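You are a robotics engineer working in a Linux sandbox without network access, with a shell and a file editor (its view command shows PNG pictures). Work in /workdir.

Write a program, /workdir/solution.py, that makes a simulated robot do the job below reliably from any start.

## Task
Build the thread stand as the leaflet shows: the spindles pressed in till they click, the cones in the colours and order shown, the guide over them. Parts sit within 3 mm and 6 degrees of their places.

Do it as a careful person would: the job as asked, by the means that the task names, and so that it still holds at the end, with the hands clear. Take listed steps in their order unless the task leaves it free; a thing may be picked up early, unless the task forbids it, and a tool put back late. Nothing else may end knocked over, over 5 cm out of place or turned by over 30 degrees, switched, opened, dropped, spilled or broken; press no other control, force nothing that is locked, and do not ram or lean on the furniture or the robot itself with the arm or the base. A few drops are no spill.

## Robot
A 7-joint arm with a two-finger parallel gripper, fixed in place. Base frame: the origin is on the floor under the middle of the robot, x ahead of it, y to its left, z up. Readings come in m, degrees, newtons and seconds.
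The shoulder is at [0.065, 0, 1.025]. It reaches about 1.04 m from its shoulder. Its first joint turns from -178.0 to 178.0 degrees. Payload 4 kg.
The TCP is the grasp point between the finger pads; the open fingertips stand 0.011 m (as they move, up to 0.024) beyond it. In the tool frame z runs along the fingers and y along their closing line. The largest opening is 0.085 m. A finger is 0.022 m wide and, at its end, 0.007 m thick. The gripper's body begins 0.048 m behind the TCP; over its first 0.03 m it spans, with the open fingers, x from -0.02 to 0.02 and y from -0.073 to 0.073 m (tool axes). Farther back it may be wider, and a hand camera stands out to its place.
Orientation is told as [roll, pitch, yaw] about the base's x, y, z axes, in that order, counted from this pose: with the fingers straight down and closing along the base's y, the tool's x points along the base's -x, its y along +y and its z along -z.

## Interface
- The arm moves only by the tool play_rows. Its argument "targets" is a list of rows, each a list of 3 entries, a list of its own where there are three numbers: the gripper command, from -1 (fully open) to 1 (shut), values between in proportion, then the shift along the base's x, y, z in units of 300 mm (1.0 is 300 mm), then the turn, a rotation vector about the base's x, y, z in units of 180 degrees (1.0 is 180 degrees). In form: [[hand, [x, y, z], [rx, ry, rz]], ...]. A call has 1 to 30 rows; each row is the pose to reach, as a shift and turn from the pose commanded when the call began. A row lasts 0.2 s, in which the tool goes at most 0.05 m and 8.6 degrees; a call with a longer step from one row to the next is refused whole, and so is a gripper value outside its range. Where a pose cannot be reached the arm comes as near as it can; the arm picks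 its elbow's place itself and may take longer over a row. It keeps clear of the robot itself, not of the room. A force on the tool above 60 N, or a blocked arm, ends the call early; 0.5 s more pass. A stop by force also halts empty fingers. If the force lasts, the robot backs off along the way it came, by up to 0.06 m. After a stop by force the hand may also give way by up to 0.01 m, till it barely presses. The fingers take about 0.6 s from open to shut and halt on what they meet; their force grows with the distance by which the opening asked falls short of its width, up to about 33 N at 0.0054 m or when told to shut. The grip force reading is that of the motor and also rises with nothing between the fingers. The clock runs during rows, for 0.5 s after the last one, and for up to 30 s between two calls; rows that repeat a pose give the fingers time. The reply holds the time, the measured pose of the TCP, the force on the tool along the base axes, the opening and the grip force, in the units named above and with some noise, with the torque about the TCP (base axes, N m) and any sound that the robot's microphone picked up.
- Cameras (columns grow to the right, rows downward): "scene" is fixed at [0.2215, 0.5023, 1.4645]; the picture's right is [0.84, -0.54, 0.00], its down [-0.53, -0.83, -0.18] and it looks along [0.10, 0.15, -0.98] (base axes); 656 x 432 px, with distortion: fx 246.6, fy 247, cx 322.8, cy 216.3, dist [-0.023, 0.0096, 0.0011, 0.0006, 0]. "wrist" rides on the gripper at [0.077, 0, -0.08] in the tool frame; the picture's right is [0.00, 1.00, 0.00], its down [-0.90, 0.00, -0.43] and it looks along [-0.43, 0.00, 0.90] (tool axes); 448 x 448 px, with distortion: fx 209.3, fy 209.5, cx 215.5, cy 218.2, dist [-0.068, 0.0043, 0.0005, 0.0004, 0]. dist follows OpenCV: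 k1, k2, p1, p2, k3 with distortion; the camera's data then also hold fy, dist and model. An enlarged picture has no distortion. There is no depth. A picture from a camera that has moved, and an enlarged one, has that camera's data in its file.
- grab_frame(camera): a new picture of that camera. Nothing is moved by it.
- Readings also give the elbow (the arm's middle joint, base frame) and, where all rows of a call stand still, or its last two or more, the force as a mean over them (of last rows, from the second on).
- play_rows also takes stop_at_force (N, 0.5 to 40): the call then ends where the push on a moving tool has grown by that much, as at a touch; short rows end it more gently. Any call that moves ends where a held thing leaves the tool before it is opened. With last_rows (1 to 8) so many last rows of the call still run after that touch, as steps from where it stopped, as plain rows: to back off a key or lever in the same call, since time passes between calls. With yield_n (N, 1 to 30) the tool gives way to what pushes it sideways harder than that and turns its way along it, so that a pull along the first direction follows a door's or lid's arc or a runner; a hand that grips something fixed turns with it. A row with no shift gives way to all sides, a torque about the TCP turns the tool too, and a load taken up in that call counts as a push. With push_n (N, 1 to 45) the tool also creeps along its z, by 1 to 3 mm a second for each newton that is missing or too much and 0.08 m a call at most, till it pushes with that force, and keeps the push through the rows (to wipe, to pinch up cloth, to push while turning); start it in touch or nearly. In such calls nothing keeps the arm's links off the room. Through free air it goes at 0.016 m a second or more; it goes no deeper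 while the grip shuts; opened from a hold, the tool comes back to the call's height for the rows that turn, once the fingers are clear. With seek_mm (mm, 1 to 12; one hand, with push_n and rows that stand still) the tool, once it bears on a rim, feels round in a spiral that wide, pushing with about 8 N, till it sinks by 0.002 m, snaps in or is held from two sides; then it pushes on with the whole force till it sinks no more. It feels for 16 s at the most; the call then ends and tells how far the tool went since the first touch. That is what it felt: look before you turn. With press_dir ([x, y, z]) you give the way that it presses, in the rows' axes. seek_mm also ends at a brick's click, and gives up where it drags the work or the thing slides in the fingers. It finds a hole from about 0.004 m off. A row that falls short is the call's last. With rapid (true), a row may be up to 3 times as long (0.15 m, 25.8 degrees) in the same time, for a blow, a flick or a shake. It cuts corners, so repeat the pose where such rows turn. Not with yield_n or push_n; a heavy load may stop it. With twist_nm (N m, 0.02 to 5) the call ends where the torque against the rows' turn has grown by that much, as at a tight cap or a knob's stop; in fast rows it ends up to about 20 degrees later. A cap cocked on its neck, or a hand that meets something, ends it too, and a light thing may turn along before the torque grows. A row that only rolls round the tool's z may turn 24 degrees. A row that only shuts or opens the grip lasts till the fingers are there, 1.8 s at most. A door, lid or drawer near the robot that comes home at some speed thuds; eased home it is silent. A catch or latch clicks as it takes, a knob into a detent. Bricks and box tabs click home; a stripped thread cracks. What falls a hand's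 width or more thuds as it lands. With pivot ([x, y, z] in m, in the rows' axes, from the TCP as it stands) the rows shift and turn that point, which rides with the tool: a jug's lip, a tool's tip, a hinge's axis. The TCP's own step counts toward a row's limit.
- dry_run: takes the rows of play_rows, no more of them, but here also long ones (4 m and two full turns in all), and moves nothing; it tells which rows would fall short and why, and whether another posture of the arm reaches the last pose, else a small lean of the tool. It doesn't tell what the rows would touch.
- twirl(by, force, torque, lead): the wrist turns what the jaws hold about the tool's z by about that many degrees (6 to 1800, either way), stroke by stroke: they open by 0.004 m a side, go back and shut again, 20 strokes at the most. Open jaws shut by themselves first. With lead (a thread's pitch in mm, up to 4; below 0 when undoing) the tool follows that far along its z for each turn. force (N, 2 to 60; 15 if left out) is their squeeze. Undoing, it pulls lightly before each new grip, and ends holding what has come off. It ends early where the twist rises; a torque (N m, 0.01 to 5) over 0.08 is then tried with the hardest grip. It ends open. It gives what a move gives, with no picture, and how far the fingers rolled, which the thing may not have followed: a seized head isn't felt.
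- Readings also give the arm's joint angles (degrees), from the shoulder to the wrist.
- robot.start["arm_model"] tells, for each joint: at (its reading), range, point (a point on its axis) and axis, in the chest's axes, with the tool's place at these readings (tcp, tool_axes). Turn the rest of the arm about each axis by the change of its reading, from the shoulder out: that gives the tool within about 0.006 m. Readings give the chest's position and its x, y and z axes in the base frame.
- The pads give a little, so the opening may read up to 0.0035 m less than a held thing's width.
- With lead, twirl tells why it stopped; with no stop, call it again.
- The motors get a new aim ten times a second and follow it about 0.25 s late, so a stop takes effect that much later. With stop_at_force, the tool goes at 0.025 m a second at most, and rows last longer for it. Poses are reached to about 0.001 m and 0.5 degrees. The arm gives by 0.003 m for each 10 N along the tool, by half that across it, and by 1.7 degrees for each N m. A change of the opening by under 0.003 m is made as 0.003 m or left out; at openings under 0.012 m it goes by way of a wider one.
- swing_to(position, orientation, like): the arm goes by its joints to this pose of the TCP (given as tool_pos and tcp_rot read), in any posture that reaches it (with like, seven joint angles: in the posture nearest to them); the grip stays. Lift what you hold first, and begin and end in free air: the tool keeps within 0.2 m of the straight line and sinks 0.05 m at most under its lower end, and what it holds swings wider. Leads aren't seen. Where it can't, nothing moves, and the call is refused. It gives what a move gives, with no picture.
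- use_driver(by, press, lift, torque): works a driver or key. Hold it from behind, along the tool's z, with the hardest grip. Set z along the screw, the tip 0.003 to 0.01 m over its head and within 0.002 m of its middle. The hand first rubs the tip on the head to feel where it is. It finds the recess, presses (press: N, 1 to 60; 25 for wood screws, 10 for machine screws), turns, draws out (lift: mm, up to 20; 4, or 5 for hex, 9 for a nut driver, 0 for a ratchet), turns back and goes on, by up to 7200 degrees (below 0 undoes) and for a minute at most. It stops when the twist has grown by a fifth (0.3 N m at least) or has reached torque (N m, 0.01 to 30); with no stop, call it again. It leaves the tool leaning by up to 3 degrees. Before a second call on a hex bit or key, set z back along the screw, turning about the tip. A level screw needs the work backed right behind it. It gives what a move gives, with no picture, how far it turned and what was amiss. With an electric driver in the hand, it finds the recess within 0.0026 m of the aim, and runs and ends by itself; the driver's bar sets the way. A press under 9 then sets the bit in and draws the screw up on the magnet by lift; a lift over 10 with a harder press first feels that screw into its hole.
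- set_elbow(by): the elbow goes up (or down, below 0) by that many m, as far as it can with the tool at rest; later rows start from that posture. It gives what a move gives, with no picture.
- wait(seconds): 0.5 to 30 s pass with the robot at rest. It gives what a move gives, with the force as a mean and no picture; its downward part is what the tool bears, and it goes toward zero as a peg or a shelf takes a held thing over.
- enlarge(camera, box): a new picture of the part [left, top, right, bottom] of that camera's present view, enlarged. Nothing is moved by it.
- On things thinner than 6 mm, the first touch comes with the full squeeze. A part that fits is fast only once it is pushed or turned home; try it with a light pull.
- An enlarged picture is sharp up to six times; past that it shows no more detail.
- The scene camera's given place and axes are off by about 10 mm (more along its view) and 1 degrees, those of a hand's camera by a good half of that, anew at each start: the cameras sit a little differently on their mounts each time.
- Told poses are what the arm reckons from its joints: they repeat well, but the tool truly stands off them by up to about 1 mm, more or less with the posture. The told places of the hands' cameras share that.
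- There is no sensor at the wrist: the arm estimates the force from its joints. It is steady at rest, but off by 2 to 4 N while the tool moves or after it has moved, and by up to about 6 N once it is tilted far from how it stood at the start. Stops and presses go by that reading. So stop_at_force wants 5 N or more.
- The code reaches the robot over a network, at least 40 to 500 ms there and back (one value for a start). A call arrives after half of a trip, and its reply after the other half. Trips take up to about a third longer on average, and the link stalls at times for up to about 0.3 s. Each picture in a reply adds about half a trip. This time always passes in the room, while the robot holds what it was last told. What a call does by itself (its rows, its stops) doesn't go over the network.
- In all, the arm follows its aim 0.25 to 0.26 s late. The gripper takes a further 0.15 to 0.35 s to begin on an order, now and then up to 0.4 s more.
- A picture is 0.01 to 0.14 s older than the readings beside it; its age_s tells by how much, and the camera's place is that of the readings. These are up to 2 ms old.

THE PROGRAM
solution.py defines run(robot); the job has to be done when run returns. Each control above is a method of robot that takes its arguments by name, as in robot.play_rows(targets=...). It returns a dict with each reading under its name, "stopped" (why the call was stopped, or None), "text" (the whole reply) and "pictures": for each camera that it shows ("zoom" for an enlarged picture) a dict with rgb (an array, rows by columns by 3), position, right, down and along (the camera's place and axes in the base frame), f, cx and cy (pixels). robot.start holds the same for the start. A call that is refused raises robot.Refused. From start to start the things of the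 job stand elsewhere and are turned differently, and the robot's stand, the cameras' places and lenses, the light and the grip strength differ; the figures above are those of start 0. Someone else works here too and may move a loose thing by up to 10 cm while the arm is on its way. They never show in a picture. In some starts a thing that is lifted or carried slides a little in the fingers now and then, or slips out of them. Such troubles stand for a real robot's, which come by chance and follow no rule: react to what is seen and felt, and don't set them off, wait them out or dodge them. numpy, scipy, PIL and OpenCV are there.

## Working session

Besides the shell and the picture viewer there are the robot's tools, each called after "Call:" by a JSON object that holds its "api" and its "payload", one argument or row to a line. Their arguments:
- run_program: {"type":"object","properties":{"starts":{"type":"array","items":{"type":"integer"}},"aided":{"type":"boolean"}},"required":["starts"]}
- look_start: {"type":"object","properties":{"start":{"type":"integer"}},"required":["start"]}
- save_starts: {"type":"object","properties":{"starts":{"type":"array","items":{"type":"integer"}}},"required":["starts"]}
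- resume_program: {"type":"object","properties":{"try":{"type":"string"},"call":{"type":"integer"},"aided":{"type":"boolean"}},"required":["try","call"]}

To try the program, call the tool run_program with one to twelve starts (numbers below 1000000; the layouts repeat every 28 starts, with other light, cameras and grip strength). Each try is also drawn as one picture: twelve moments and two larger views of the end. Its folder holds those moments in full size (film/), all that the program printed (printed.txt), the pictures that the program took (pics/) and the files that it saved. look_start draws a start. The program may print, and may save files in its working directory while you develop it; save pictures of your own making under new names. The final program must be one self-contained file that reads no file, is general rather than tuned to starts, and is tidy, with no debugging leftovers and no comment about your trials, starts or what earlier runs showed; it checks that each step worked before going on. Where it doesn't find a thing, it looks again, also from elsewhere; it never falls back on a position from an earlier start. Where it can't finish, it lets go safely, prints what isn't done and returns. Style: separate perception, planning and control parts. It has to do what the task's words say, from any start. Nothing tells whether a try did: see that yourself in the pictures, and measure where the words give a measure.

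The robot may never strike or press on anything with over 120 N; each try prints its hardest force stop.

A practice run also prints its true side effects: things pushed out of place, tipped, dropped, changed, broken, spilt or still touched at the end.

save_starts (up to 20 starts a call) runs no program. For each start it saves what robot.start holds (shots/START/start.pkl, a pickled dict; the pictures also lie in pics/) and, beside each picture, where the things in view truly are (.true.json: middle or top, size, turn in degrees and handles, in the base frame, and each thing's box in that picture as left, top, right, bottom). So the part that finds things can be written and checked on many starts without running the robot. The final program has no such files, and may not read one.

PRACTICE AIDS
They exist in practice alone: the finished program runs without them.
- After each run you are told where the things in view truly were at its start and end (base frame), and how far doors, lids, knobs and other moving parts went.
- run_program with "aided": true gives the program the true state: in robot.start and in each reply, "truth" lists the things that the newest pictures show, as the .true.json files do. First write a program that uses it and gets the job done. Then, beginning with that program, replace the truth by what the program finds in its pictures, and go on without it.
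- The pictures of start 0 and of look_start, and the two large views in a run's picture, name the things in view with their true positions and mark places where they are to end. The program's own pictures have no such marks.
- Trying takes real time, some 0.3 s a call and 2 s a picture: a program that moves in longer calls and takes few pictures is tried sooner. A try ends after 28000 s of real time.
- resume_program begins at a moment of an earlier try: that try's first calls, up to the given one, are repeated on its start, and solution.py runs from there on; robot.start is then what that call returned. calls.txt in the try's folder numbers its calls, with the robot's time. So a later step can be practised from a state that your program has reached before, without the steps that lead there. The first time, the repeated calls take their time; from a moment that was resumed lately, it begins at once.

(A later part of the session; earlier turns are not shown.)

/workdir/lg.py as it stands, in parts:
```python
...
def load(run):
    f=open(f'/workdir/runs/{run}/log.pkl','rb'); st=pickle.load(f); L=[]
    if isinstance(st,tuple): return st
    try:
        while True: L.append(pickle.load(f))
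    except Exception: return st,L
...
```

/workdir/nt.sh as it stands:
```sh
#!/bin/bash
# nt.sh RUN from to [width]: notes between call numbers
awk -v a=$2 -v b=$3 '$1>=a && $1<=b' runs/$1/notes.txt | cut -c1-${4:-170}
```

Call:
{"api": "run_program", "payload": {
  "starts": [196,224,3,4,252,280],
  "aided": true
}}

```text
start 196: the program ran to its end; ended at 819 s after 383 calls; force stops 0; side effects: none; picture: runs/026_start196/film.png
truly, at the start (base frame, m): cone holder middle [0.295, 0.337, 0.77], turned 129.0 degrees; white thread cone middle [-0.003, 0.714, 0.805], turned 73.0 degrees; cone holder middle [0.404, 0.177, 0.766], turned 115.0 degrees; red thread cone middle [0.219, 0.862, 0.761], turned -59.0 degrees; cone holder middle [0.389, 0.372, 0.77], turned -45.0 degrees; yellow thread cone middle [-0.07, 0.632, 0.805], turned 146.0 degrees; cone holder middle [0.451, 0.31, 0.77], turned -45.0 degrees; blue thread cone middle [0.115, 0.705, 0.805], turned -19.0 degrees; mast middle [0.222, 0.505, 0.764], turned -132.0 degrees; thread guide middle [0.169, 0.452, 0.77], turned -45.0 degrees; spindle middle [0.437, 0.458, 0.805], turned -45.0 degrees; spindle middle [0.467, 0.428, 0.805], turned -45.0 degrees; spindle middle [0.498, 0.398, 0.805], turned -45.0 degrees; spindle middle [0.528, 0.367, 0.805], turned -45.0 degrees
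truly, at the end (base frame, m): cone holder middle [0.198, 0.638, 0.788], turned 173.0 degrees; white thread cone middle [0.197, 0.638, 0.827], turned 72.0 degrees; cone holder middle [0.25, 0.586, 0.788], turned 70.0 degrees; red thread cone middle [0.25, 0.585, 0.827], turned 3.0 degrees; cone holder middle [0.354, 0.481, 0.788], turned -45.0 degrees; yellow thread cone middle [0.302, 0.534, 0.827], turned 145.0 degrees; cone holder middle [0.303, 0.533, 0.788], turned 4.0 degrees; blue thread cone middle [0.354, 0.481, 0.827], turned -26.0 degrees; mast middle [0.312, 0.595, 0.888], turned 45.0 degrees; thread guide middle [0.292, 0.575, 1.001], turned -45.0 degrees; spindle middle [0.355, 0.481, 0.81], turned -46.0 degrees; spindle middle [0.302, 0.533, 0.81], turned -45.0 degrees; spindle middle [0.25, 0.586, 0.81], turned -45.0 degrees; spindle middle [0.198, 0.638, 0.81], turned -45.0 degrees; thread stand job board middle [0.232, 0.515, 0.758], turned -45.0 degrees; thread stand base middle [0.287, 0.57, 0.773], turned -45.0 degrees
forced False
Setback: a part isn't where it was
The thread stand is built.
calls 383 real 2992 cpu 377 MB 276

start 224: the program ran to its end; ended at 707 s after 369 calls; force stops 0; side effects: none; picture: runs/026_start224/film.png
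truly, at the start (base frame, m): cone holder middle [0.295, 0.337, 0.77], turned 129.0 degrees; white thread cone middle [-0.003, 0.714, 0.805], turned 73.0 degrees; cone holder middle [0.404, 0.177, 0.766], turned 115.0 degrees; red thread cone middle [0.219, 0.862, 0.761], turned -59.0 degrees; cone holder middle [0.389, 0.372, 0.77], turned -45.0 degrees; yellow thread cone middle [-0.07, 0.632, 0.805], turned 146.0 degrees; cone holder middle [0.451, 0.31, 0.77], turned -45.0 degrees; blue thread cone middle [0.115, 0.705, 0.805], turned -19.0 degrees; mast middle [0.222, 0.505, 0.764], turned -132.0 degrees; thread guide middle [0.169, 0.452, 0.77], turned -45.0 degrees; spindle middle [0.437, 0.458, 0.805], turned -45.0 degrees; spindle middle [0.467, 0.428, 0.805], turned -45.0 degrees; spindle middle [0.498, 0.398, 0.805], turned -45.0 degrees; spindle middle [0.528, 0.367, 0.805], turned -45.0 degrees; thread stand job board middle [0.232, 0.515, 0.758], turned -45.0 degrees; thread stand base middle [0.287, 0.57, 0.773], turned -45.0 degrees
truly, at the end (base frame, m): cone holder middle [0.198, 0.638, 0.788], turned 174.0 degrees; white thread cone middle [0.198, 0.638, 0.827], turned 75.0 degrees; cone holder middle [0.251, 0.585, 0.788], turned 71.0 degrees; red thread cone middle [0.25, 0.586, 0.827], turned -9.0 degrees; cone holder middle [0.355, 0.481, 0.788], turned -48.0 degrees; yellow thread cone middle [0.302, 0.533, 0.827], turned 140.0 degrees; cone holder middle [0.302, 0.534, 0.788], turned -111.0 degrees; blue thread cone middle [0.356, 0.48, 0.827], turned -26.0 degrees; mast middle [0.312, 0.595, 0.888], turned 45.0 degrees; thread guide middle [0.292, 0.575, 1.001], turned -45.0 degrees; spindle middle [0.355, 0.481, 0.81], turned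 -45.0 degrees; spindle middle [0.302, 0.533, 0.81], turned -45.0 degrees; spindle middle [0.25, 0.586, 0.81], turned -45.0 degrees; spindle middle [0.198, 0.638, 0.81], turned -45.0 degrees; thread stand job board middle [0.232, 0.515, 0.758], turned -45.0 degrees; thread stand base middle [0.287, 0.57, 0.773], turned -45.0 degrees
forced False
Setback: a part isn't where it was
The thread stand is built.
calls 369 real 2550 cpu 249 MB 276

start 3: the program ran to its end; ended at 565 s after 331 calls; force stops 0; side effects: none; picture: runs/026_start3/film.png
truly, at the start (base frame, m): cone holder middle [0.353, 0.387, 0.77], turned 155.0 degrees; white thread cone middle [0.048, 0.683, 0.805], turned 50.0 degrees; cone holder middle [0.407, 0.258, 0.77], turned 174.0 degrees; red thread cone middle [-0.01, 0.796, 0.797], turned 171.0 degrees; cone holder middle [0.448, 0.436, 0.77], turned 126.0 degrees; yellow thread cone middle [0.083, 0.606, 0.805], turned 52.0 degrees; cone holder middle [0.542, 0.345, 0.77], turned 150.0 degrees; blue thread cone middle [0.126, 0.706, 0.805], turned -45.0 degrees; mast middle [0.257, 0.54, 0.764], turned -134.0 degrees; thread guide middle [0.204, 0.487, 0.77], turned -45.0 degrees; spindle middle [0.472, 0.494, 0.805], turned -45.0 degrees; spindle middle [0.503, 0.463, 0.805], turned -45.0 degrees; spindle middle [0.533, 0.433, 0.805], turned -45.0 degrees; spindle middle [0.564, 0.402, 0.805], turned -45.0 degrees; thread stand job board middle [0.267, 0.55, 0.758], turned -45.0 degrees; thread stand base middle [0.322, 0.605, 0.773], turned -45.0 degrees
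truly, at the end (base frame, m): cone holder middle [0.285, 0.621, 0.788], turned -158.0 degrees; white thread cone middle [0.233, 0.673, 0.827], turned 56.0 degrees; cone holder middle [0.338, 0.569, 0.788], turned 119.0 degrees; red thread cone middle [0.286, 0.62, 0.827], turned -172.0 degrees; cone holder middle [0.391, 0.517, 0.788], turned 126.0 degrees; yellow thread cone middle [0.338, 0.569, 0.827], turned 51.0 degrees; cone holder middle [0.233, 0.674, 0.788], turned 163.0 degrees; blue thread cone middle [0.391, 0.516, 0.827], turned -44.0 degrees; mast middle [0.347, 0.63, 0.888], turned 45.0 degrees; thread guide middle [0.328, 0.61, 1.001], turned -45.0 degrees; spindle middle [0.39, 0.516, 0.81], turned -45.0 degrees; spindle middle [0.338, 0.569, 0.81], turned -45.0 degrees; spindle middle [0.286, 0.621, 0.81], turned -45.0 degrees; spindle middle [0.233, 0.673, 0.81], turned -45.0 degrees; thread stand job board middle [0.267, 0.55, 0.758], turned -45.0 degrees; thread stand base middle [0.322, 0.605, 0.773], turned -45.0 degrees
forced True
The thread stand is built.
calls 331 real 2117 cpu 96 MB 275

start 4: the program ran to its end; ended at 615 s after 337 calls; force stops 0; side effects: none; picture: runs/026_start4/film.png
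truly, at the start (base frame, m): cone holder middle [0.438, 0.219, 0.77], turned 137.0 degrees; white thread cone middle [0.04, 0.653, 0.805], turned -135.0 degrees; cone holder middle [0.496, 0.137, 0.767], turned 63.0 degrees; red thread cone middle [0.228, 0.667, 0.805], turned -45.0 degrees; cone holder middle [0.46, 0.301, 0.77], turned -45.0 degrees; yellow thread cone middle [0.001, 0.583, 0.805], turned -23.0 degrees; cone holder middle [0.571, 0.202, 0.766], turned 128.0 degrees; blue thread cone middle [0.12, 0.506, 0.805], turned 153.0 degrees; mast middle [0.293, 0.434, 0.764], turned -130.0 degrees; thread guide middle [0.239, 0.381, 0.77], turned -45.0 degrees; spindle middle [0.508, 0.387, 0.805], turned -45.0 degrees; spindle middle [0.538, 0.357, 0.805], turned -45.0 degrees; spindle middle [0.569, 0.327, 0.805], turned -45.0 degrees; spindle middle [0.599, 0.296, 0.805], turned -45.0 degrees
truly, at the end (base frame, m): cone holder middle [0.269, 0.567, 0.788], turned 169.0 degrees; white thread cone middle [0.268, 0.567, 0.827], turned -139.0 degrees; cone holder middle [0.322, 0.515, 0.788], turned 47.0 degrees; red thread cone middle [0.321, 0.515, 0.827], turned -41.0 degrees; cone holder middle [0.426, 0.41, 0.788], turned -51.0 degrees; yellow thread cone middle [0.373, 0.463, 0.827], turned -32.0 degrees; cone holder middle [0.373, 0.463, 0.788], turned 130.0 degrees; blue thread cone middle [0.425, 0.411, 0.827], turned 166.0 degrees; mast middle [0.383, 0.524, 0.888], turned 135.0 degrees; thread guide middle [0.363, 0.504, 1.001], turned -45.0 degrees; spindle middle [0.426, 0.41, 0.81], turned -45.0 degrees; thread stand job board middle [0.303, 0.444, 0.758], turned -45.0 degrees; thread stand base middle [0.358, 0.499, 0.773], turned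 -45.0 degrees; thread stand leaflet middle [0.489, 0.628, 0.873], turned -47.0 degrees; green thread cone middle [0.136, 0.695, 0.805], turned -45.0 degrees
forced True
Setback: there is no way to take the cone holder
The thread stand is built.
calls 337 real 2217 cpu 102 MB 275

start 252: the program ran to its end; ended at 735 s after 359 calls; force stops 0; side effects: none; picture: runs/026_start252/film.png
truly, at the start (base frame, m): cone holder middle [0.295, 0.337, 0.77], turned 129.0 degrees; white thread cone middle [-0.003, 0.714, 0.805], turned 73.0 degrees; cone holder middle [0.404, 0.177, 0.766], turned 115.0 degrees; red thread cone middle [0.219, 0.862, 0.761], turned -59.0 degrees; cone holder middle [0.389, 0.372, 0.77], turned -45.0 degrees; yellow thread cone middle [-0.07, 0.632, 0.805], turned 146.0 degrees; cone holder middle [0.451, 0.31, 0.77], turned -45.0 degrees; blue thread cone middle [0.115, 0.705, 0.805], turned -19.0 degrees; mast middle [0.222, 0.505, 0.764], turned -132.0 degrees; thread guide middle [0.169, 0.452, 0.77], turned -45.0 degrees; spindle middle [0.437, 0.458, 0.805], turned -45.0 degrees; spindle middle [0.467, 0.428, 0.805], turned -45.0 degrees; spindle middle [0.498, 0.398, 0.805], turned -45.0 degrees; spindle middle [0.528, 0.367, 0.805], turned -45.0 degrees; thread stand job board middle [0.232, 0.515, 0.758], turned -45.0 degrees
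truly, at the end (base frame, m): cone holder middle [0.302, 0.534, 0.788], turned 174.0 degrees; white thread cone middle [0.197, 0.638, 0.827], turned 69.0 degrees; cone holder middle [0.25, 0.586, 0.788], turned 72.0 degrees; red thread cone middle [0.25, 0.586, 0.827], turned -9.0 degrees; cone holder middle [0.198, 0.639, 0.788], turned -17.0 degrees; yellow thread cone middle [0.302, 0.534, 0.827], turned 143.0 degrees; cone holder middle [0.355, 0.482, 0.788], turned -48.0 degrees; blue thread cone middle [0.354, 0.481, 0.827], turned -18.0 degrees; mast middle [0.312, 0.595, 0.888], turned 45.0 degrees; thread guide middle [0.292, 0.575, 1.001], turned -45.0 degrees; spindle middle [0.355, 0.481, 0.81], turned -45.0 degrees; spindle middle [0.302, 0.533, 0.81], turned -45.0 degrees; spindle middle [0.25, 0.586, 0.81], turned -45.0 degrees; spindle middle [0.198, 0.638, 0.81], turned -45.0 degrees; thread stand job board middle [0.232, 0.515, 0.758], turned -45.0 degrees; thread stand base middle [0.287, 0.57, 0.773], turned -45.0 degrees
forced False
The thread stand is built.
calls 359 real 2623 cpu 249 MB 278

start 280: the program ran to its end; ended at 783 s after 438 calls; force stops 0; side effects: none; picture: runs/026_start280/film.png
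truly, at the start (base frame, m): cone holder middle [0.295, 0.337, 0.77], turned 129.0 degrees; white thread cone middle [-0.003, 0.714, 0.805], turned 73.0 degrees; cone holder middle [0.404, 0.177, 0.766], turned 115.0 degrees; red thread cone middle [0.219, 0.862, 0.761], turned -59.0 degrees; cone holder middle [0.389, 0.372, 0.77], turned -45.0 degrees; yellow thread cone middle [-0.07, 0.632, 0.805], turned 146.0 degrees; cone holder middle [0.451, 0.31, 0.77], turned -45.0 degrees; blue thread cone middle [0.115, 0.705, 0.805], turned -19.0 degrees; mast middle [0.222, 0.505, 0.764], turned -132.0 degrees; thread guide middle [0.169, 0.452, 0.77], turned -45.0 degrees; spindle middle [0.437, 0.458, 0.805], turned -45.0 degrees; spindle middle [0.467, 0.428, 0.805], turned -45.0 degrees; spindle middle [0.498, 0.398, 0.805], turned -45.0 degrees; spindle middle [0.528, 0.367, 0.805], turned -45.0 degrees; thread stand job board middle [0.232, 0.515, 0.758], turned -45.0 degrees; thread stand base middle [0.287, 0.57, 0.773], turned -45.0 degrees
truly, at the end (base frame, m): cone holder middle [0.303, 0.534, 0.788], turned -174.0 degrees; white thread cone middle [0.198, 0.638, 0.827], turned 69.0 degrees; cone holder middle [0.25, 0.586, 0.788], turned 74.0 degrees; red thread cone middle [0.25, 0.585, 0.827], turned -33.0 degrees; cone holder middle [0.198, 0.638, 0.788], turned -43.0 degrees; yellow thread cone middle [0.302, 0.533, 0.827], turned 146.0 degrees; cone holder middle [0.355, 0.482, 0.788], turned -50.0 degrees; blue thread cone middle [0.355, 0.48, 0.827], turned -21.0 degrees; mast middle [0.312, 0.595, 0.888], turned 135.0 degrees; thread guide middle [0.292, 0.575, 1.001], turned -45.0 degrees; spindle middle [0.355, 0.481, 0.81], turned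 -45.0 degrees; spindle middle [0.302, 0.533, 0.81], turned -45.0 degrees; spindle middle [0.25, 0.586, 0.81], turned -45.0 degrees; spindle middle [0.198, 0.638, 0.81], turned -44.0 degrees; thread stand job board middle [0.232, 0.515, 0.758], turned -45.0 degrees; thread stand base middle [0.287, 0.57, 0.773], turned -45.0 degrees
forced False
Setback: the red cone doesn't sit right
The thread stand is built.
calls 438 real 2868 cpu 217 MB 278
```

```bash
cd /workdir && grep -h -A2 "TEST swivel" runs/026_start3/notes.txt runs/026_start4/notes.txt | cut -c1-150 | head -24; for s in 196 224 4 280; do echo "== $s"; grep -B7 -A3 "SETBACK" runs/026_start$s/notes.txt | cut -c1-200; done; grep -h "plan red\|swing" runs/026_start{196,224,252,280}/notes.txt | cut -c1-170 | grep -v "like \[ 4[5-8].  29"
```

```text
   1 TEST swivel
   2 swing like [ 62.  18. -16.  83.   5.  80. 102.] got [ 61.  18. -17.  83.   5.  80. 102.] off 0.1
   3 swing like [ 51.  20. -31.  82.  10.  81.  98.] got [ 52.  20. -30.  82.  10.  81.  98.] off 0.2
--
  17 TEST swivel
  18 swing like [ 17.  27. -44.  97.  20.  49. -77.] got [ 17.  27. -44.  97.  20.  49. -78.] off 0.6
  21   relocate spindle 0.74 d[1.1 1.2 0.4 -0.0 0.2 0.0]
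--
 134 TEST swivel
 135 swing like [  37.   43.  -17.  104.   79.   36. -115.] got [  38.   43.  -16.  104.   78.   36. -115.] off 0.8
 136 swing like [  29.   46.  -31.  103.   85.   45. -117.] got [  30.   46.  -29.  103.   84.   44. -117.] off 0.8
--
 293 TEST swivel
 294 swing like [  48.   44.  -49.  105.  121.   61. -122.] got [  48.   44.  -48.  106.  121.   61. -122.] off 0.6
 299   locate_in_hand mast 0.82 d[0.1 0.1 -0.0 0.1 0.0 0.0]
--
 129 TEST swivel
 130 swing like [  39.   38.  -22.  117.   68.   52. -144.] got [  40.   38.  -19.  117.   67.   51. -144.] off 1.1
 131 swing like [  30.   42.  -35.  116.   73.   61. -148.] got [  31.   41.  -33.  116.   72.   59. -147.] off 0.9
--
 183 TEST swivel
 184 swing like [ 21.  31. -53. 120.  88.  33. -93.] got [ 22.  31. -51. 120.  87.  32. -92.] off 1.0
 187   locate_in_hand cone holder 0.87 d[-0.0 0.0 -0.3 -0.1 0.1 -0.0]
--
== 196
  95 lower off [0.3 0.3 0.9 0.1 -0.1 -0.0] F [-1.3 -0.8  0.9] CLICK stopped in row 8: th
  95 insert off [0.3 0.3 0.9 0.1 -0.1 -0.0] F [-1.3 -0.8  0.9] CLICK
  98 deliver done
  98 plan black cone holder c0.6 o20 take[305.0 -72.2 32.6 -51.7 -138.0 -15.7] leave[115.5 -19.5 49.5 -56.5 -136.4 -17.2] 
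 101   relocate cone holder 0.01 d[-2.5 -1.9 0.1 -0.6 0.2 0.0]
 101   relocate cone holder 0.14 d[-3.5 -16.3 1.8 6.1 -10.1 -0.3]
 101   vanished cone holder 0.13 d[5.6 -7.1 0.2 -0.3 -0.2 0.0]
 101 take SETBACK a part isn't where it was
 105   locate_seated cone holder 0.11 d[-0.2 0.2 0.3 -0.2 -0.1 0.0]
 105   locate_seated cone holder 0.11 d[0.2 0.7 0.0 -0.2 0.0 -0.0]
 105   locate_seated cone holder 0.08 d[2.8 5.2 0.0 -2.5 1.2 -0.0]
== 224
  97   heard snap F [-0.2, -0.7, 1.4]
  97 insert off [0.1 0.4 0.7 0.3 -0.3 0.0] F [-0.2 -0.7  1.4] CLICK
 100 deliver done
 100 plan black cone holder c0.6 o20 take[304.4 -72.9 32.5 -61.9 -134.4 -18.8] leave[115.5 -19.6 49.5 -56.5 -136.4 -17.2] 
 103   relocate cone holder 0.07 d[7.2 -5.2 0.6 -1.4 -0.9 -0.0]
 103   relocate cone holder 0.14 d[-7.9 -18.6 2.7 1.0 -9.6 -0.7]
 103   vanished cone holder 0.10 d[5.1 -7.8 0.2 -0.2 -0.2 0.0]
 103 take SETBACK a part isn't where it was
 107   locate_seated cone holder 0.11 d[-0.6 1.8 1.3 -1.1 -0.3 0.0]
 107   locate_seated cone holder 0.15 d[0.1 0.4 0.0 -0.1 0.0 0.0]
 107   locate_seated cone holder 0.08 d[2.9 4.5 -0.2 -2.0 1.4 -0.0]
== 4
 161 measure_load 0.1 w32.5
 161   locate_mouth spindle 0.86 d[-0.3 0.4 0.2 0.1 0.0 -0.0]
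 163 lower off [0.2 -0.3 0.3 0.2 -0.1 0.1] F [-1.3 -0.2  0.7]  stopped in row 12: t
 163 insert off [0.2 -0.3 0.3 0.2 -0.1 0.1] F [-1.3 -0.2  0.7] 
 166   locate_seated cone holder 0.89 d[0.5 0.5 0.3 0.2 0.0 0.0]
 166   sits black cone holder [0.5 0.5 0.3 0.2 0.0 0.0] True
 166 deliver done
 166 plan SETBACK there is no way to take the cone holder
 170   locate_seated cone holder 0.00 d[0.0 0.0 0.0 0.0 0.0 0.0]
 170 search whim[-119.9 -91.6 13.6 69.3 69.4 69.2] teag[0.5 -141.5 5.5 -0.1 0.0 -0.1] redc[-209.5 27.2 -0.4 -0.1 0.1 40.1] yelc[-311.8 -192.8 0.6 -0.1 0.1 48.1] grec[-294.9 -17.5 -0.3 -0.1 0.1 48.5] b
 170 plan black cone holder c1.5 o20 take[363.2 -65.6 25.9 -108.7 -98.1 -21.0] leave[35.3 -21.3 49.5 -123.0 -94.4 -37.5] 
== 280
 369   track_base base 0.75 d[-2.3 -0.6 -0.8 -0.0 0.0 -0.4]
 369   locate_seated cone 0.78 d[-0.0 -2.2 0.0 -1.7 0.7 -0.0]
 369   locate_seated cone 0.77 d[0.5 0.6 0.1 -0.1 0.3 -0.0]
 369   sits white cone [0.4 0.5 0.1 -0.1 0.3 -0.0] True
 369   locate_seated cone 0.82 d[3.1 1.7 -3.5 -0.4 0.5 -0.0]
 369   locate_seated cone 0.70 d[2.4 -0.0 -0.1 -0.1 0.0 0.0]
 369   sits red cone [3.0 1.7 -3.5 -0.4 0.5 -0.0] False
 369 inspect SETBACK the red cone doesn't sit right
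 369 plan teal guide c4.3 o20 take[-0.9 36.0 269.3 -123.7 -122.6 -8.6] leave[-244.2 -89.9 31.3 0.9 -150.6 0.2] PARK
 372   relocate guide 0.77 d[-1.8 -5.3 0.5 0.9 -1.5 1.0]
 376   locate_gripped guide 0.69 d[0.7 -0.6 0.1 0.4 0.9 -0.0]
 253 plan red cone c19.7 o25 take[-268.1 116.0 28.1 -117.6 -96.1 -26.4] leave[204.0 -134.4 41.2 166.0 4.8 49.2] PARK
 262 swing like [ 86.  78. -25.  20.  51.  63. -69.] got [ 86.  77. -23.  21.  49.  63. -69.] off 0.8
 263 swing like [ 84.  79. -39.  20.  65.  65. -71.] got [ 85.  78. -33.  20.  60.  64. -70.] off 0.7
 264 swing like [ 83.  81. -53.  20.  79.  68. -72.] got [ 83.  80. -49.  20.  76.  67. -72.] off 0.9
 272 plan red cone c16.3 o25 take[-278.3 126.2 24.1 -121.9 -83.9 -22.0] leave[209.1 -135.3 33.3 166.0 4.8 49.2] PARK
 288 plan red cone c7.9 o20 take[-217.1 -105.0 29.3 126.5 124.3 -19.0] leave[300.7 -70.8 80.4 -35.9 -86.8 -34.7] PARK
 307 plan red cone c0.2 o20 take[295.7 -65.9 90.6 -61.1 -149.1 -10.8] leave[-34.2 -16.2 112.9 -41.5 -155.0 -7.4] 
   3 swing like [ 46.  28. -45.  63.  20.  96. -15.] got [ 46.  29. -46.  63.  21.  96. -15.] off 0.6
 255 plan red cone c42.3 o25 take[-264.7 117.4 30.7 -122.5 -85.8 -19.5] leave[-268.0 92.7 31.0 -97.5 -115.9 -17.5] PARK
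 273 swing like [ 47.  28. -45.  65.  20.  94. -15.] got [ 46.  29. -46.  65.  20.  94. -15.] off 1.0
 273 plan red cone c13.1 o7 take[-276.2 133.5 19.9 -87.6 -118.7 -40.0] leave[246.8 -136.0 29.1 -168.6 -0.3 -63.0] PARK
 290 plan red cone c2.6 o20 take[277.8 -133.3 27.7 169.4 -0.7 -60.4] leave[-36.9 -24.2 108.6 -92.1 -92.1 -51.0] 
 363 swing like [ 46.  28. -45.  65.  20.  94. -15.] got [ 47.  29. -45.  65.  20.  94. -15.] off 0.4
 369 swing like [ 47.  28. -45.  65.  20.  94. -15.] got [ 46.  29. -46.  65.  20.  94. -15.] off 0.8
 247 plan red cone c42.0 o25 take[-265.0 118.1 30.6 -122.9 -85.7 -19.2] leave[-270.0 93.0 31.1 -97.1 -120.9 -25.3] PARK
 263 plan red cone c13.1 o25 take[-288.3 150.2 18.3 -90.0 -113.7 -32.5] leave[264.3 -135.9 27.3 168.7 0.2 62.8] PARK
 280 plan red cone c3.2 o20 take[276.1 -136.0 28.5 174.1 -1.2 -45.2] leave[-37.0 -24.2 106.2 -85.2 -85.1 -57.3] 
   3 swing like [ 49.  29. -45.  65.  20.  94. -15.] got [ 48.  29. -46.  64.  20.  94. -15.] off 0.6
 254 plan red cone c20.5 o25 take[-264.0 116.7 27.5 -121.7 -76.6 -16.0] leave[204.0 -134.4 41.2 166.0 4.8 49.1] PARK
 271 plan red cone c3.1 o20 take[276.7 -132.9 28.3 -174.1 0.4 45.2] leave[-37.0 -25.5 107.9 -85.2 -85.1 -57.4] 
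 280 swing like [  5.  43. -26. 101. -12.  48. -62.] got [  5.  44. -26. 101. -12.  49. -62.] off 0.9
 281 swing like [ -1.  47. -37. 101.  -1.  48. -72.] got [ -1.  47. -37. 101.  -2.  48. -72.] off 1.0
 282 swing like [ -7.  51. -47. 101.  10.  48. -83.] got [ -6.  50. -45. 101.   7.  48. -80.] off 1.0
 290 plan red cone c2.5 o20 take[278.5 -135.7 28.3 170.2 0.4 -58.6] leave[-37.0 -24.6 109.6 -92.1 -92.1 -51.0] 
 378 swing like [ 58.  49. -44.  32.  38.  99. -35.] got [ 58.  49. -44.  32.  38.  99. -35.] off 0.8
 386 plan red cone c2.4 o20 take[-40.8 -15.0 108.5 -160.5 -42.6 -45.1] leave[-39.1 -21.1 113.2 -109.1 -109.1 -31.3] 
```

```bash
cd /workdir && ./nt.sh 026_start280 271 372 170 | grep -v "locate_in_hand" | cut -c1-170; ./py - <<'E'
from lg import *
st,L=load('026_start280'); last=None
for i,(n,k,o,_) in enumerate(L,1):
    if i>295:
        for t in o.get('truth',[]):
            if 'red thread' in t['name'] and (t['centre'],t.get('tilt'))!=last and abs(t['centre'][2]-.827)<.006: last=(t['centre'],t.get('tilt')); print(i,last)
E
```

```text
 271   relocate cone 0.70 d[2.2 1.5 -1.0 -0.1 -0.1 -0.6]
 271 deliver done
 271 plan red cone c3.1 o20 take[276.7 -132.9 28.3 -174.1 0.4 45.2] leave[-37.0 -25.5 107.9 -85.2 -85.1 -57.4] 
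 274   relocate cone 0.86 d[1.5 -3.4 -0.9 -0.6 -0.6 0.3]
 278   locate_gripped cone 0.73 d[0.0 -0.4 -0.1 -0.1 -0.9 0.4]
 279 take width 40.8
 280 swing like [  5.  43. -26. 101. -12.  48. -62.] got [  5.  44. -26. 101. -12.  49. -62.] off 0.9
 281 swing like [ -1.  47. -37. 101.  -1.  48. -72.] got [ -1.  47. -37. 101.  -2.  48. -72.] off 1.0
 282 swing like [ -7.  51. -47. 101.  10.  48. -83.] got [ -6.  50. -45. 101.   7.  48. -80.] off 1.0
 285 measure_load 0.3 w40.8
 285   track_base base 0.89 d[1.6 0.5 -1.2 -0.0 0.0 0.1]
 287 lower off [0.7 -0.3 0.7 0.1 0.0 0.1] F [ 3.2 -0.2 -0.4]  stopped in row 8: th
 290   relocate cone 0.85 d[0.0 -0.1 -0.5 -0.8 -0.8 -0.0]
 290 deliver done
 290 plan red cone c2.5 o20 take[278.5 -135.7 28.3 170.2 0.4 -58.6] leave[-37.0 -24.6 109.6 -92.1 -92.1 -51.0] 
 293   relocate cone 0.88 d[0.4 -0.5 -0.6 0.4 0.4 0.1]
 297   locate_gripped cone 0.77 d[0.4 -0.6 0.2 -0.2 -0.5 0.2]
 298 take width 40.8
 302 measure_load 0.6 w40.8
 302   track_base base 0.73 d[0.0 -2.4 0.4 -0.0 -0.0 0.2]
 307 measure_load 0.1 w40.8
 307   locate_mouth spindle 0.79 d[-1.7 0.5 0.3 0.1 -0.2 0.0]
 309 lower off [0.2 0.4 -0.6 0.3 0.1 0.1] F [ 3.   1.3 -1.9]  stopped in row 12: t
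 309 insert off [0.2 0.4 -0.6 0.3 0.1 0.1] F [ 3.   1.3 -1.9] 
 312   locate_seated cone 0.92 d[0.3 -0.3 -0.2 0.1 0.2 0.0]
 312   locate_seated cone 0.92 d[0.5 -0.4 -0.0 0.0 0.1 0.0]
 312   sits red cone [0.5 -0.4 -0.0 0.0 0.1 0.0] True
 312 deliver done
 314 swing like [ 47.  29. -45.  64.  20.  94. -15.] got [ 47.  29. -45.  64.  20.  94. -15.] off 1.2
 314 repose [ 47.  29. -45.  64.  20.  94. -15.]
 318   track_base base 0.80 d[-1.0 1.8 -0.5 -0.0 -0.0 -0.7]
 318   locate_seated cone 0.87 d[-2.4 -1.1 -0.2 -0.2 1.3 -0.0]
 318   locate_seated cone 0.87 d[-0.0 -0.6 -0.2 0.0 -0.0 0.0]
 318   sits white cone [-0.0 -0.6 -0.2 0.0 -0.0 -0.0] True
 318   locate_seated cone 0.87 d[1.1 2.0 -2.7 0.8 0.6 -0.0]
 318   locate_seated cone 0.76 d[1.4 0.2 -0.0 -0.1 0.0 0.0]
 318   sits red cone [1.1 2.0 -2.7 0.8 0.6 -0.0] True
 318   locate_seated cone 0.87 d[-0.2 -0.6 -0.5 -1.0 0.7 0.0]
 318   locate_seated cone 0.88 d[0.9 0.6 -0.2 0.1 0.1 0.0]
 318   sits yellow cone [0.9 0.5 -0.2 0.1 0.1 -0.0] True
 318   locate_seated cone 0.85 d[-0.7 1.4 -0.4 -0.1 1.1 0.0]
 318   locate_seated cone 0.84 d[1.9 0.2 -0.2 -0.1 0.1 0.0]
 318   sits blue cone [1.9 0.2 -0.2 -0.1 0.1 0.0] True
 318 inspect ok
 318 plan white mast c5.2 o25 take[-49.1 -100.8 30.8 -0.7 160.1 0.1] leave[16.3 38.4 187.9 0.0 -110.0 0.0] 
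 322   relocate mast 0.77 d[0.7 -0.8 3.9 1.6 -0.1 0.2]
 322   relocate mast 0.78 d[2.3 -1.8 0.0 -0.0 -0.0 -0.0]
 326   locate_gripped mast 0.71 d[-5.4 -0.2 -0.0 -0.3 -0.0 0.0]
 327 take width 12.0
 331 measure_load 2.5 w12.0
 331   track_base base 0.80 d[1.9 -0.5 -0.3 -0.0 0.0 0.5]
 336 measure_load 0.5 w12.0
 336   track_base base 0.81 d[0.5 -0.5 0.3 0.0 0.0 -0.0]
 338 lower off [0.9 0.4 -0.0 0.1 0.3 0.0] F [ 3.7 -2.1  0.2]  stopped in row 8: th
 338 insert off [0.9 0.4 -0.0 0.1 0.3 0.0] F [ 3.7 -2.1  0.2] 
 341   locate_seated mast 0.80 d[-0.1 0.2 0.7 -0.1 -0.0 0.7]
 341   sits white mast [-0.1 0.2 0.7 -0.1 -0.0 0.7] True
 341 deliver done
 341 plan teal guide c2.4 o20 take[-1.7 -145.5 36.3 -116.3 -116.4 -20.5] leave[-0.2 34.8 268.3 -115.6 -117.0 -20.3] 
 345   relocate guide 0.89 d[-0.6 0.4 0.6 -1.5 1.2 -0.0]
 349   locate_gripped guide 0.81 d[0.0 -0.7 0.0 0.3 -1.2 -0.1]
 350 take width 20.3
 353 measure_load 0.3 w20.3
 353   track_base base 0.75 d[-1.5 1.2 1.7 0.0 0.0 -0.2]
 358 measure_load 1.5 w20.3
 358   locate_mouth mast 0.80 d[-0.4 -1.0 0.3 0.0 -0.1 -1.2]
 358   sits white mast [-0.5 -0.8 1.1 -0.0 -0.1 -0.5] True
 360 lower off [-0.5 -0.1 2.5 -0.0 0.2 0.1] F [ 3.3 -1.9 -2.2]  stopped in row 8: th
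 360 insert off [-0.5 -0.1 2.5 -0.0 0.2 0.1] F [ 3.3 -1.9 -2.2] 
 363   locate_seated guide 0.83 d[-0.2 -5.4 1.1 2.7 -0.3 0.6]
 363   sits teal guide [-0.2 -5.4 1.1 2.7 -0.3 0.6] True
 363 deliver done
 365 swing like [ 47.  29. -45.  64.  20.  95. -15.] got [ 47.  29. -45.  63.  20.  95. -15.] off 1.2
 365 repose [ 47.  29. -45.  63.  20.  95. -15.]
 369   track_base base 0.75 d[-2.3 -0.6 -0.8 -0.0 0.0 -0.4]
 369   locate_seated cone 0.78 d[-0.0 -2.2 0.0 -1.7 0.7 -0.0]
 369   locate_seated cone 0.77 d[0.5 0.6 0.1 -0.1 0.3 -0.0]
 369   sits white cone [0.4 0.5 0.1 -0.1 0.3 -0.0] True
 369   locate_seated cone 0.82 d[3.1 1.7 -3.5 -0.4 0.5 -0.0]
 369   locate_seated cone 0.70 d[2.4 -0.0 -0.1 -0.1 0.0 0.0]
 369   sits red cone [3.0 1.7 -3.5 -0.4 0.5 -0.0] False
 369 inspect SETBACK the red cone doesn't sit right
 369 plan teal guide c4.3 o20 take[-0.9 36.0 269.3 -123.7 -122.6 -8.6] leave[-244.2 -89.9 31.3 0.9 -150.6 0.2] PARK
 372   relocate guide 0.77 d[-1.8 -5.3 0.5 0.9 -1.5 1.0]
309 ([0.251, 0.586, 0.827], 0)
310 ([0.251, 0.585, 0.827], 0)
391 ([0.251, 0.586, 0.827], 0)
404 ([0.25, 0.585, 0.827], 0)
```

```bash
cd /workdir && cat src/c_vision.py
```

```text
from b_kit import *  # LINK

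# ======================================================================================================
# Perception
# ======================================================================================================


@dataclass
class Camera:
    """A camera: the correction, in its own frame, of the pose that is told for it, and the logs of white in it."""
    mount: np.ndarray = field(default_factory=lambda: np.eye(4))
    white: np.ndarray = None


class View:
    """One picture and what it takes to relate its pixels to the room."""

    def __init__(self, picture, camera):
        left, _, right = np.linalg.svd(np.column_stack([picture["right"], picture["down"], picture["along"]]))
        self.told = pose(picture["position"], left @ right)
        self.camera = camera
        self.tool, self.covers = None, []    # for the hand's camera: the tool's pose, and what moves with it
        self.earlier = None                  # an earlier view from the same place
        self.focal = np.array([picture["f"], picture.get("fy", picture["f"])], float)
        self.centre = np.array([picture["cx"], picture["cy"]], float) - 0.5
        self.distortion = np.array(picture.get("dist", np.zeros(5)), float)
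        self.rgb = np.asarray(picture["rgb"], np.float32)
        self.size = np.array(self.rgb.shape[1::-1])
        self.tone = cv2.GaussianBlur(255 * (self.rgb / 255) ** 0.75, (0, 0), 0.7)
        self.edge_maps = {}

    @property
    def pose(self):
        return self.told @ self.camera.mount

    @property
    def eye(self):
        return self.pose[:3, 3]

    def carried(self, tool, hand=None):
        """This view as if the tool that bears the camera had stood at another pose."""
        other = copy.copy(self)
        other.told, other.tool = tool @ inverse(self.tool) @ self.told, tool
        other.covers = [(hand or self.covers[0][0], tool)]
        return other

    def project(self, points):
        """Pixels of points; those beside or behind the camera fall far outside the picture."""
        local = (points - self.eye) @ self.pose[:3, :3]
        x, y = np.moveaxis(np.clip(local[..., :2] / np.maximum(local[..., 2:], 1e-6), -1.9, 1.9), -1, 0)
        k1, k2, p1, p2, k3 = self.distortion
        r2 = x * x + y * y
        gain = 1 + np.minimum(r2, 3) * (k1 + np.minimum(r2, 3) * (k2 + r2 * k3))
        bent = [x * gain + 2 * p1 * x * y + p2 * (r2 + 2 * x * x), y * gain + p1 * (r2 + 2 * y * y) + 2 * p2 * x * y]
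        return np.stack(bent, axis=-1) * self.focal + self.centre

    def on_level(self, pixels, height):
        """The points at a height that show at these pixels."""
        matrix = np.array([[self.focal[0], 0, self.centre[0]], [0, self.focal[1], self.centre[1]], [0, 0, 1]])
        flat = cv2.undistortPoints(np.asarray(pixels, float).reshape(-1, 1, 2), matrix, self.distortion)[:, 0]
        rays = np.c_[flat, np.ones(len(flat))] @ self.pose[:3, :3].T
        return self.eye + rays * (height - self.eye[2]) / np.minimum(rays[:, 2:], -1e-3)

    def frames(self, pixels):
        """Which pixels lie well inside the picture."""
        return ((pixels >= 2) & (pixels <= self.size - 3)).all(-1)

    def pixel_size(self, point):
        return np.linalg.norm(point - self.eye) / self.focal[0]

    def shows(self, points, covers=()):
        """Which points lie in the picture, clear of the hand and of the given (shape, pose) pairs."""
        shown = self.frames(self.project(points))
        for shape, frame in [*self.covers, *covers]:
            rays, to_middle = points - self.eye, apply(frame, shape.middle) - self.eye
            nearest = np.clip(rays @ to_middle / (rays ** 2).sum(-1), 0, 1)[..., None] * rays
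            doubtful = shown & (np.linalg.norm(nearest - to_middle, axis=-1) < shape.radius)
            if doubtful.any():
                back = inverse(frame)
                shown[doubtful] = ~shape.hides(apply(back, self.eye), apply(back, points[doubtful]), 0.4 * MM)
        return shown

    def sample(self, image, pixels):
        """Values of an image-sized array at pixels, which may be stacked in any way."""
        x, y = np.moveaxis(np.clip(np.rint(pixels), 0, self.size - 1).astype(int), -1, 0)
        return image[y, x]

    @cached_property
    def grain(self):
        """Per pixel, the way across the edge there as a complex number of twice its angle, near 0 in flat places."""
        slope = cv2.Sobel(self.tone, cv2.CV_32F, 1, 0) / 8 + 1j * cv2.Sobel(self.tone, cv2.CV_32F, 0, 1) / 8
        doubled, power = (slope ** 2).sum(-1), (np.abs(slope) ** 2).sum(-1)
        real, imaginary, power = (cv2.GaussianBlur(a, (0, 0), 0.8) for a in (doubled.real, doubled.imag, power))
        return (real + 1j * imaginary) / (power + 12)

    @cached_property
    def logs(self):
        return np.log(cv2.GaussianBlur(self.rgb, (0, 0), 0.8) + 6)

    @cached_property
    def relief(self):
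        """Per pixel, how much it stands out from its surroundings."""
        return np.abs(self.logs - np.log(cv2.medianBlur(np.uint8(self.rgb), 15) + np.float32(6))).max(-1)

    def novel(self, height):
        """Which pixels show a narrow thing, near a height, that the earlier view doesn't show."""
        if self.earlier is None:
            return np.zeros(self.relief.shape, bool)
        pixels = np.stack(np.meshgrid(*map(np.arange, self.size)), axis=-1)
        there = self.earlier.project(self.on_level(pixels, height)).reshape(pixels.shape)
        return self.relief - self.earlier.sample(cv2.dilate(self.earlier.relief, np.ones((3, 3))), there) > 0.07

    @cached_property
    def edge_fits(self):
        """For each of twelve ways across and each pixel, how clearly an edge lies there, from 0 to 255."""
        fits = ((self.grain * np.exp(-1j * k * np.pi / 6)).real for k in range(12))
        return [np.uint8(255 * np.clip(fit, 0, 1) ** 3) for fit in fits]

    def edge_near(self, pixels, across, slack):
        """How clearly an edge with the given way across it passes within `slack` pixels, from 0 to 1."""
        slack = int(min(slack, 16))
        if slack not in self.edge_maps:
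            disc = cv2.getStructuringElement(cv2.MORPH_ELLIPSE, (2 * slack + 1, 2 * slack + 1))
            self.edge_maps[slack] = np.stack([cv2.dilate(fit, disc) for fit in self.edge_fits])
        x, y = np.moveaxis(np.clip(np.rint(pixels), 0, self.size - 1).astype(int), -1, 0)
        way = np.rint(np.arctan2(across[..., 1], across[..., 0]) * 12 / np.pi).astype(int) % 12
        return self.edge_maps[slack][way, y, x] * self.frames(pixels) / 255


class Outline:
    """The edge points of a shape at a pose that a view shows, with their pixels and the ways across them."""

    def __init__(self, view, shape, frame, covers=()):
        eye = apply(inverse(frame), view.eye)
        local, ways = shape.edges(eye)
        facing = ~shape.hides(eye, local.reshape(-1, 3), -0.4 * MM).reshape(local.shape[:2])
        shown = facing.copy()
        shown[facing] = view.shows(apply(frame, local[facing]), covers)
        gaps = np.linalg.norm(np.diff(view.project(apply(frame, local)), axis=1), axis=-1).mean(1)
        stride = np.ceil(np.maximum(shown.sum(1) / 18, 2 / (gaps + 1e-6))).astype(int)[:, None]
        kept = shown & (np.cumsum(shown, axis=1) % stride == stride // 2)
        self.view, self.share, self.local = view, shown.sum() / max(facing.sum(), 1), local[kept]
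        points = apply(frame, self.local)
        self.pixels = view.project(points)
        self.along = unit(view.project(points + ways[kept] @ frame[:3, :3].T * 1e-4) - self.pixels)
        self.across = self.along[:, ::-1] * (1, -1)
        self.pixel_size = view.pixel_size(apply(frame, shape.middle))
        self.offsets = self.strengths = None

    def seek(self, reach):
        """Notes for each point the strongest edges of the picture that run its way within reach (m)."""
        span = int(np.clip(reach / self.pixel_size, 2, 40))
        steps = np.arange(-span - 1, span + 1.1, 0.5)
        strip = (self.pixels[:, None, None] + self.across[:, None, None] * steps[:, None, None]
                 + self.along[:, None, None] * np.array([-1.2, 0, 1.2])[:, None]).astype(np.float32)
        strip = strip.reshape(len(strip), -1, 2)
        tones = cv2.remap(self.view.tone, strip, None, cv2.INTER_LINEAR, borderMode=cv2.BORDER_REPLICATE)
        tones = tones.reshape(len(strip), len(steps), 3, 3)
        rise = np.linalg.norm((tones[:, 2:] - tones[:, :-2]).mean(2), axis=-1)
        drift = np.linalg.norm(tones[:, 1:-1, 2] - tones[:, 1:-1, 0], axis=-1) / 2.4
        before, here, after = rise[:, :-2], rise[:, 1:-1], rise[:, 2:]
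        peaks = np.where((here >= before) & (here > after) & (here > 2.5 + 1.5 * drift[:, 1:-1]), here, 0)
        places = steps[2:-2] + 0.25 * np.clip((before - after) / np.minimum(before - 2 * here + after, -1e-6), -2, 2)
        best = np.argsort(-peaks, axis=1)[:, :4]
        self.offsets, self.strengths = np.take_along_axis(places, best, 1), np.take_along_axis(peaks, best, 1)

    def misfit(self, frame, tolerance):
        """Per point: its place, its distance from the likeliest edge (pixels), that distance's gradient, a weight."""
        points = apply(frame, self.local)
        moved = self.view.project(points[None] + np.vstack([np.zeros(3), np.eye(3) * 1e-5])[:, None])
        across = ((moved - self.pixels) * self.across).sum(-1)
        errors = across[0][:, None] - self.offsets
        scale = max(tolerance / self.pixel_size, 0.45)
        weights = np.sqrt(self.strengths / (self.strengths + 25)) / (1 + (errors / scale) ** 2) ** 2
        pick = np.arange(len(points)), weights.argmax(1)
        noise = np.hypot(0.5 * scale, 0.15 * MM / self.pixel_size)
        return points, errors[pick], (across[1:] - across[0]).T / 1e-5, weights[pick] / (2 * noise) ** 2

    def support(self):
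        """Per point, how well the picture bears it out, from -1 (an edge runs across it) to 1."""
        way = self.across[:, 0] + 1j * self.across[:, 1]
        return (self.view.sample(self.view.grain, self.pixels) * np.conj(way) ** 2).real


def outlines(views, shape, frame, covers=(), reach=None):
    found = [Outline(view, shape, frame, covers) for view in views]
    found = [outline for outline in found if len(outline.local) >= 5]
    if reach:
        for outline in found:
            outline.seek(reach)
    return found


def support(views, shape, frame, covers=()):
    """How well the views bear out a shape at a pose (0 if they don't show it), and the most of it that one shows."""
    seen = outlines(views, shape, frame, covers)
    if not seen:
        return 0.0, 0.0
    return np.concatenate([outline.support() for outline in seen]).mean(), max(outline.share for outline in seen)


class Guess:
    """Where a thing is expected: a pose, and how far off it may be.

    spread: three shifts (mm) and three turns (degrees) in the frame `about`; a point stands for level axes there.
    """

    def __init__(self, frame, spread, about):
        self.frame = frame
        self.spread = np.array(spread, float) * np.repeat([MM, DEG], 3)
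        self.about = about if np.ndim(about) == 2 else pose(about)

    def at(self, steps):
        return self.about @ nudge(steps) @ inverse(self.about) @ self.frame

    def play(self, shape):
        """About how far the shape's points may be from where they are expected."""
        arm = np.linalg.norm(apply(self.frame, shape.middle) - self.about[:3, 3]) + 0.6 * shape.radius
        return np.hypot(self.spread[:3].max(), arm * self.spread[3:].max())


def scan(views, shape, guess, covers):
    """A few distinct steps from the guess at which the shape's edges lie near edges of the views."""
    seen = outlines(views, shape, guess.frame, covers)
    random = np.random.default_rng(0)
    steps = random.normal(size=(1500, 6))
    play = guess.play(shape)
    for slack in 0.4 / 2 ** np.arange(max(3, np.log2(play / (3 * MM)))):
        frames, scores = guess.at(steps * guess.spread), -0.002 * (steps ** 2).sum(1)
        for outline in seen:
            some = slice(None, None, len(outline.local) * len(seen) // 120 + 1)
            pixels = outline.view.project(apply(frames, outline.local[some]))
            near = outline.view.edge_near(pixels, outline.across[some], slack * play / outline.pixel_size)
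            scores += near.mean(1) / len(seen)
        best = distinct(steps[np.argsort(-scores)[:300]], 2 * slack, 24, guess, shape, play)
        steps = np.vstack([best, np.repeat(best, 30, axis=0) + random.normal(size=(30 * len(best), 6)) * slack])
    return best[:4] * guess.spread


def distinct(steps, share, count, guess, shape, play):
    """The first steps, in units of the guess's spread, that put the shape at places apart from each other."""
    ends = apply(guess.at(steps * guess.spread), [shape.low, shape.high])
    kept, left = [], np.ones(len(steps), bool)
    while left.any() and len(kept) < count:
        kept.append(left.argmax())
        left &= np.linalg.norm(ends - ends[kept[-1]], axis=-1).max(1) > share * play
    return steps[kept]


def refine(views, shape, guess, covers, step, reach):
    """The step from the guess, near the given one, at which the shape's edges best match the views."""
    stiffness, axes = np.diag(1 / guess.spread ** 2), guess.about[:3, :3]
    while reach > 0.4 * MM:
        seen = outlines(views, shape, guess.at(step), covers, reach)
        for tolerance in reach * np.array([0.6, 0.4, 0.3, 0.2]):
            matrix, pull, frame = stiffness.copy(), stiffness @ step, guess.at(step)
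            for outline in seen:
                points, errors, gradients, weights = outline.misfit(frame, tolerance)
                rows = np.c_[gradients @ axes, np.cross(points - apply(guess.about, step[:3]), gradients) @ axes]
                matrix += rows.T @ (rows * weights[:, None])
                pull += rows.T @ (errors * weights)
            step = step - np.linalg.solve(matrix, pull)
        reach /= 2.2
    return step


def locate(views, shape, guess, covers=(), starts=()):
    """The pose near the guess that the views bear out best, and how well they do. starts: more steps to try."""
    reach = np.clip(0.4 * guess.play(shape), 1.2 * MM, 4 * MM)
    found = []
    for step in [np.zeros(6), *starts, *scan(views, shape, guess, covers)]:
        step = refine(views, shape, guess, covers, step, reach)
        borne = support(views, shape, guess.at(step), covers)[0]
        found.append((borne - 0.004 * ((step / guess.spread) ** 2).sum(), borne, guess.at(step)))
    _, borne, frame = max(found, key=lambda entry: entry[0])
    return frame, borne


def calibrate(views, base):
    """Corrects the mount of the views' camera together with the base's pose, which is returned."""
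    camera = views[0].camera
    stiffness = np.diag(1 / np.r_[[8 * MM] * 3, [1 * DEG] * 3, [50 * MM] * 3, 0.05 * DEG, 0.05 * DEG, 5 * DEG] ** 2)
    apart = [locate([view], BASE, Guess(base, (8, 8, 8, 0.7, 0.7, 1), base))[0] for view in views]
    for tolerances in ((30, 15, 8, 4, 2, 1), (1.5, 1, 0.6, 0.4), (0.6, 0.4, 0.3, 0.2)):
        seen = [outline for view, frame in zip(views, apart) for outline in outlines([view], BASE, frame, (), 2 * MM)]
        for tolerance in tolerances:
            matrix = stiffness.copy()
            pull = stiffness @ np.r_[step_of(camera.mount), np.zeros(3), np.cross(UP, base[:3, 2])]
            for outline in seen:
                points, errors, gradients, weights = outline.misfit(base, tolerance * MM)
                eye, axes = outline.view.eye, outline.view.pose[:3, :3]
                rows = np.c_[-gradients @ axes, -np.cross(points - eye, gradients) @ axes,
                             gradients, np.cross(points - base[:3, 3], gradients)]
                matrix += rows.T @ (rows * weights[:, None])
                pull += rows.T @ (errors * weights)
            step = -np.linalg.solve(matrix, pull)
            camera.mount = camera.mount @ nudge(step[:6])
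            base = pose(base[:3, 3] + step[6:9], turn(step[9:]) @ base[:3, :3])
        apart = [base] * len(views)
    return base


def reconcile(tools, cameras):
    """From tool poses as read and camera poses as told with them: the camera's pose in the tool's frame, and the
    steady shift and turn (base axes) that the readings lack."""
    mount = inverse(tools[0]) @ cameras[0]
    expected = tools @ mount
    gaps = np.stack([(cameras - expected)[:, :3, 3], turn_between(expected, cameras)], axis=-1).reshape(-1, 2)
    rows = np.concatenate([tools[:, :3, :3], np.broadcast_to(np.eye(3), tools[:, :3, :3].shape)], axis=2).reshape(-1, 6)
    own, offset = np.linalg.solve(rows.T @ rows + 0.02 * np.eye(6), rows.T @ gaps).reshape(2, 3, 2).swapaxes(1, 2)
    return pose(mount[:3, 3] + own[0], turn(own[1]) @ mount[:3, :3]), offset
```

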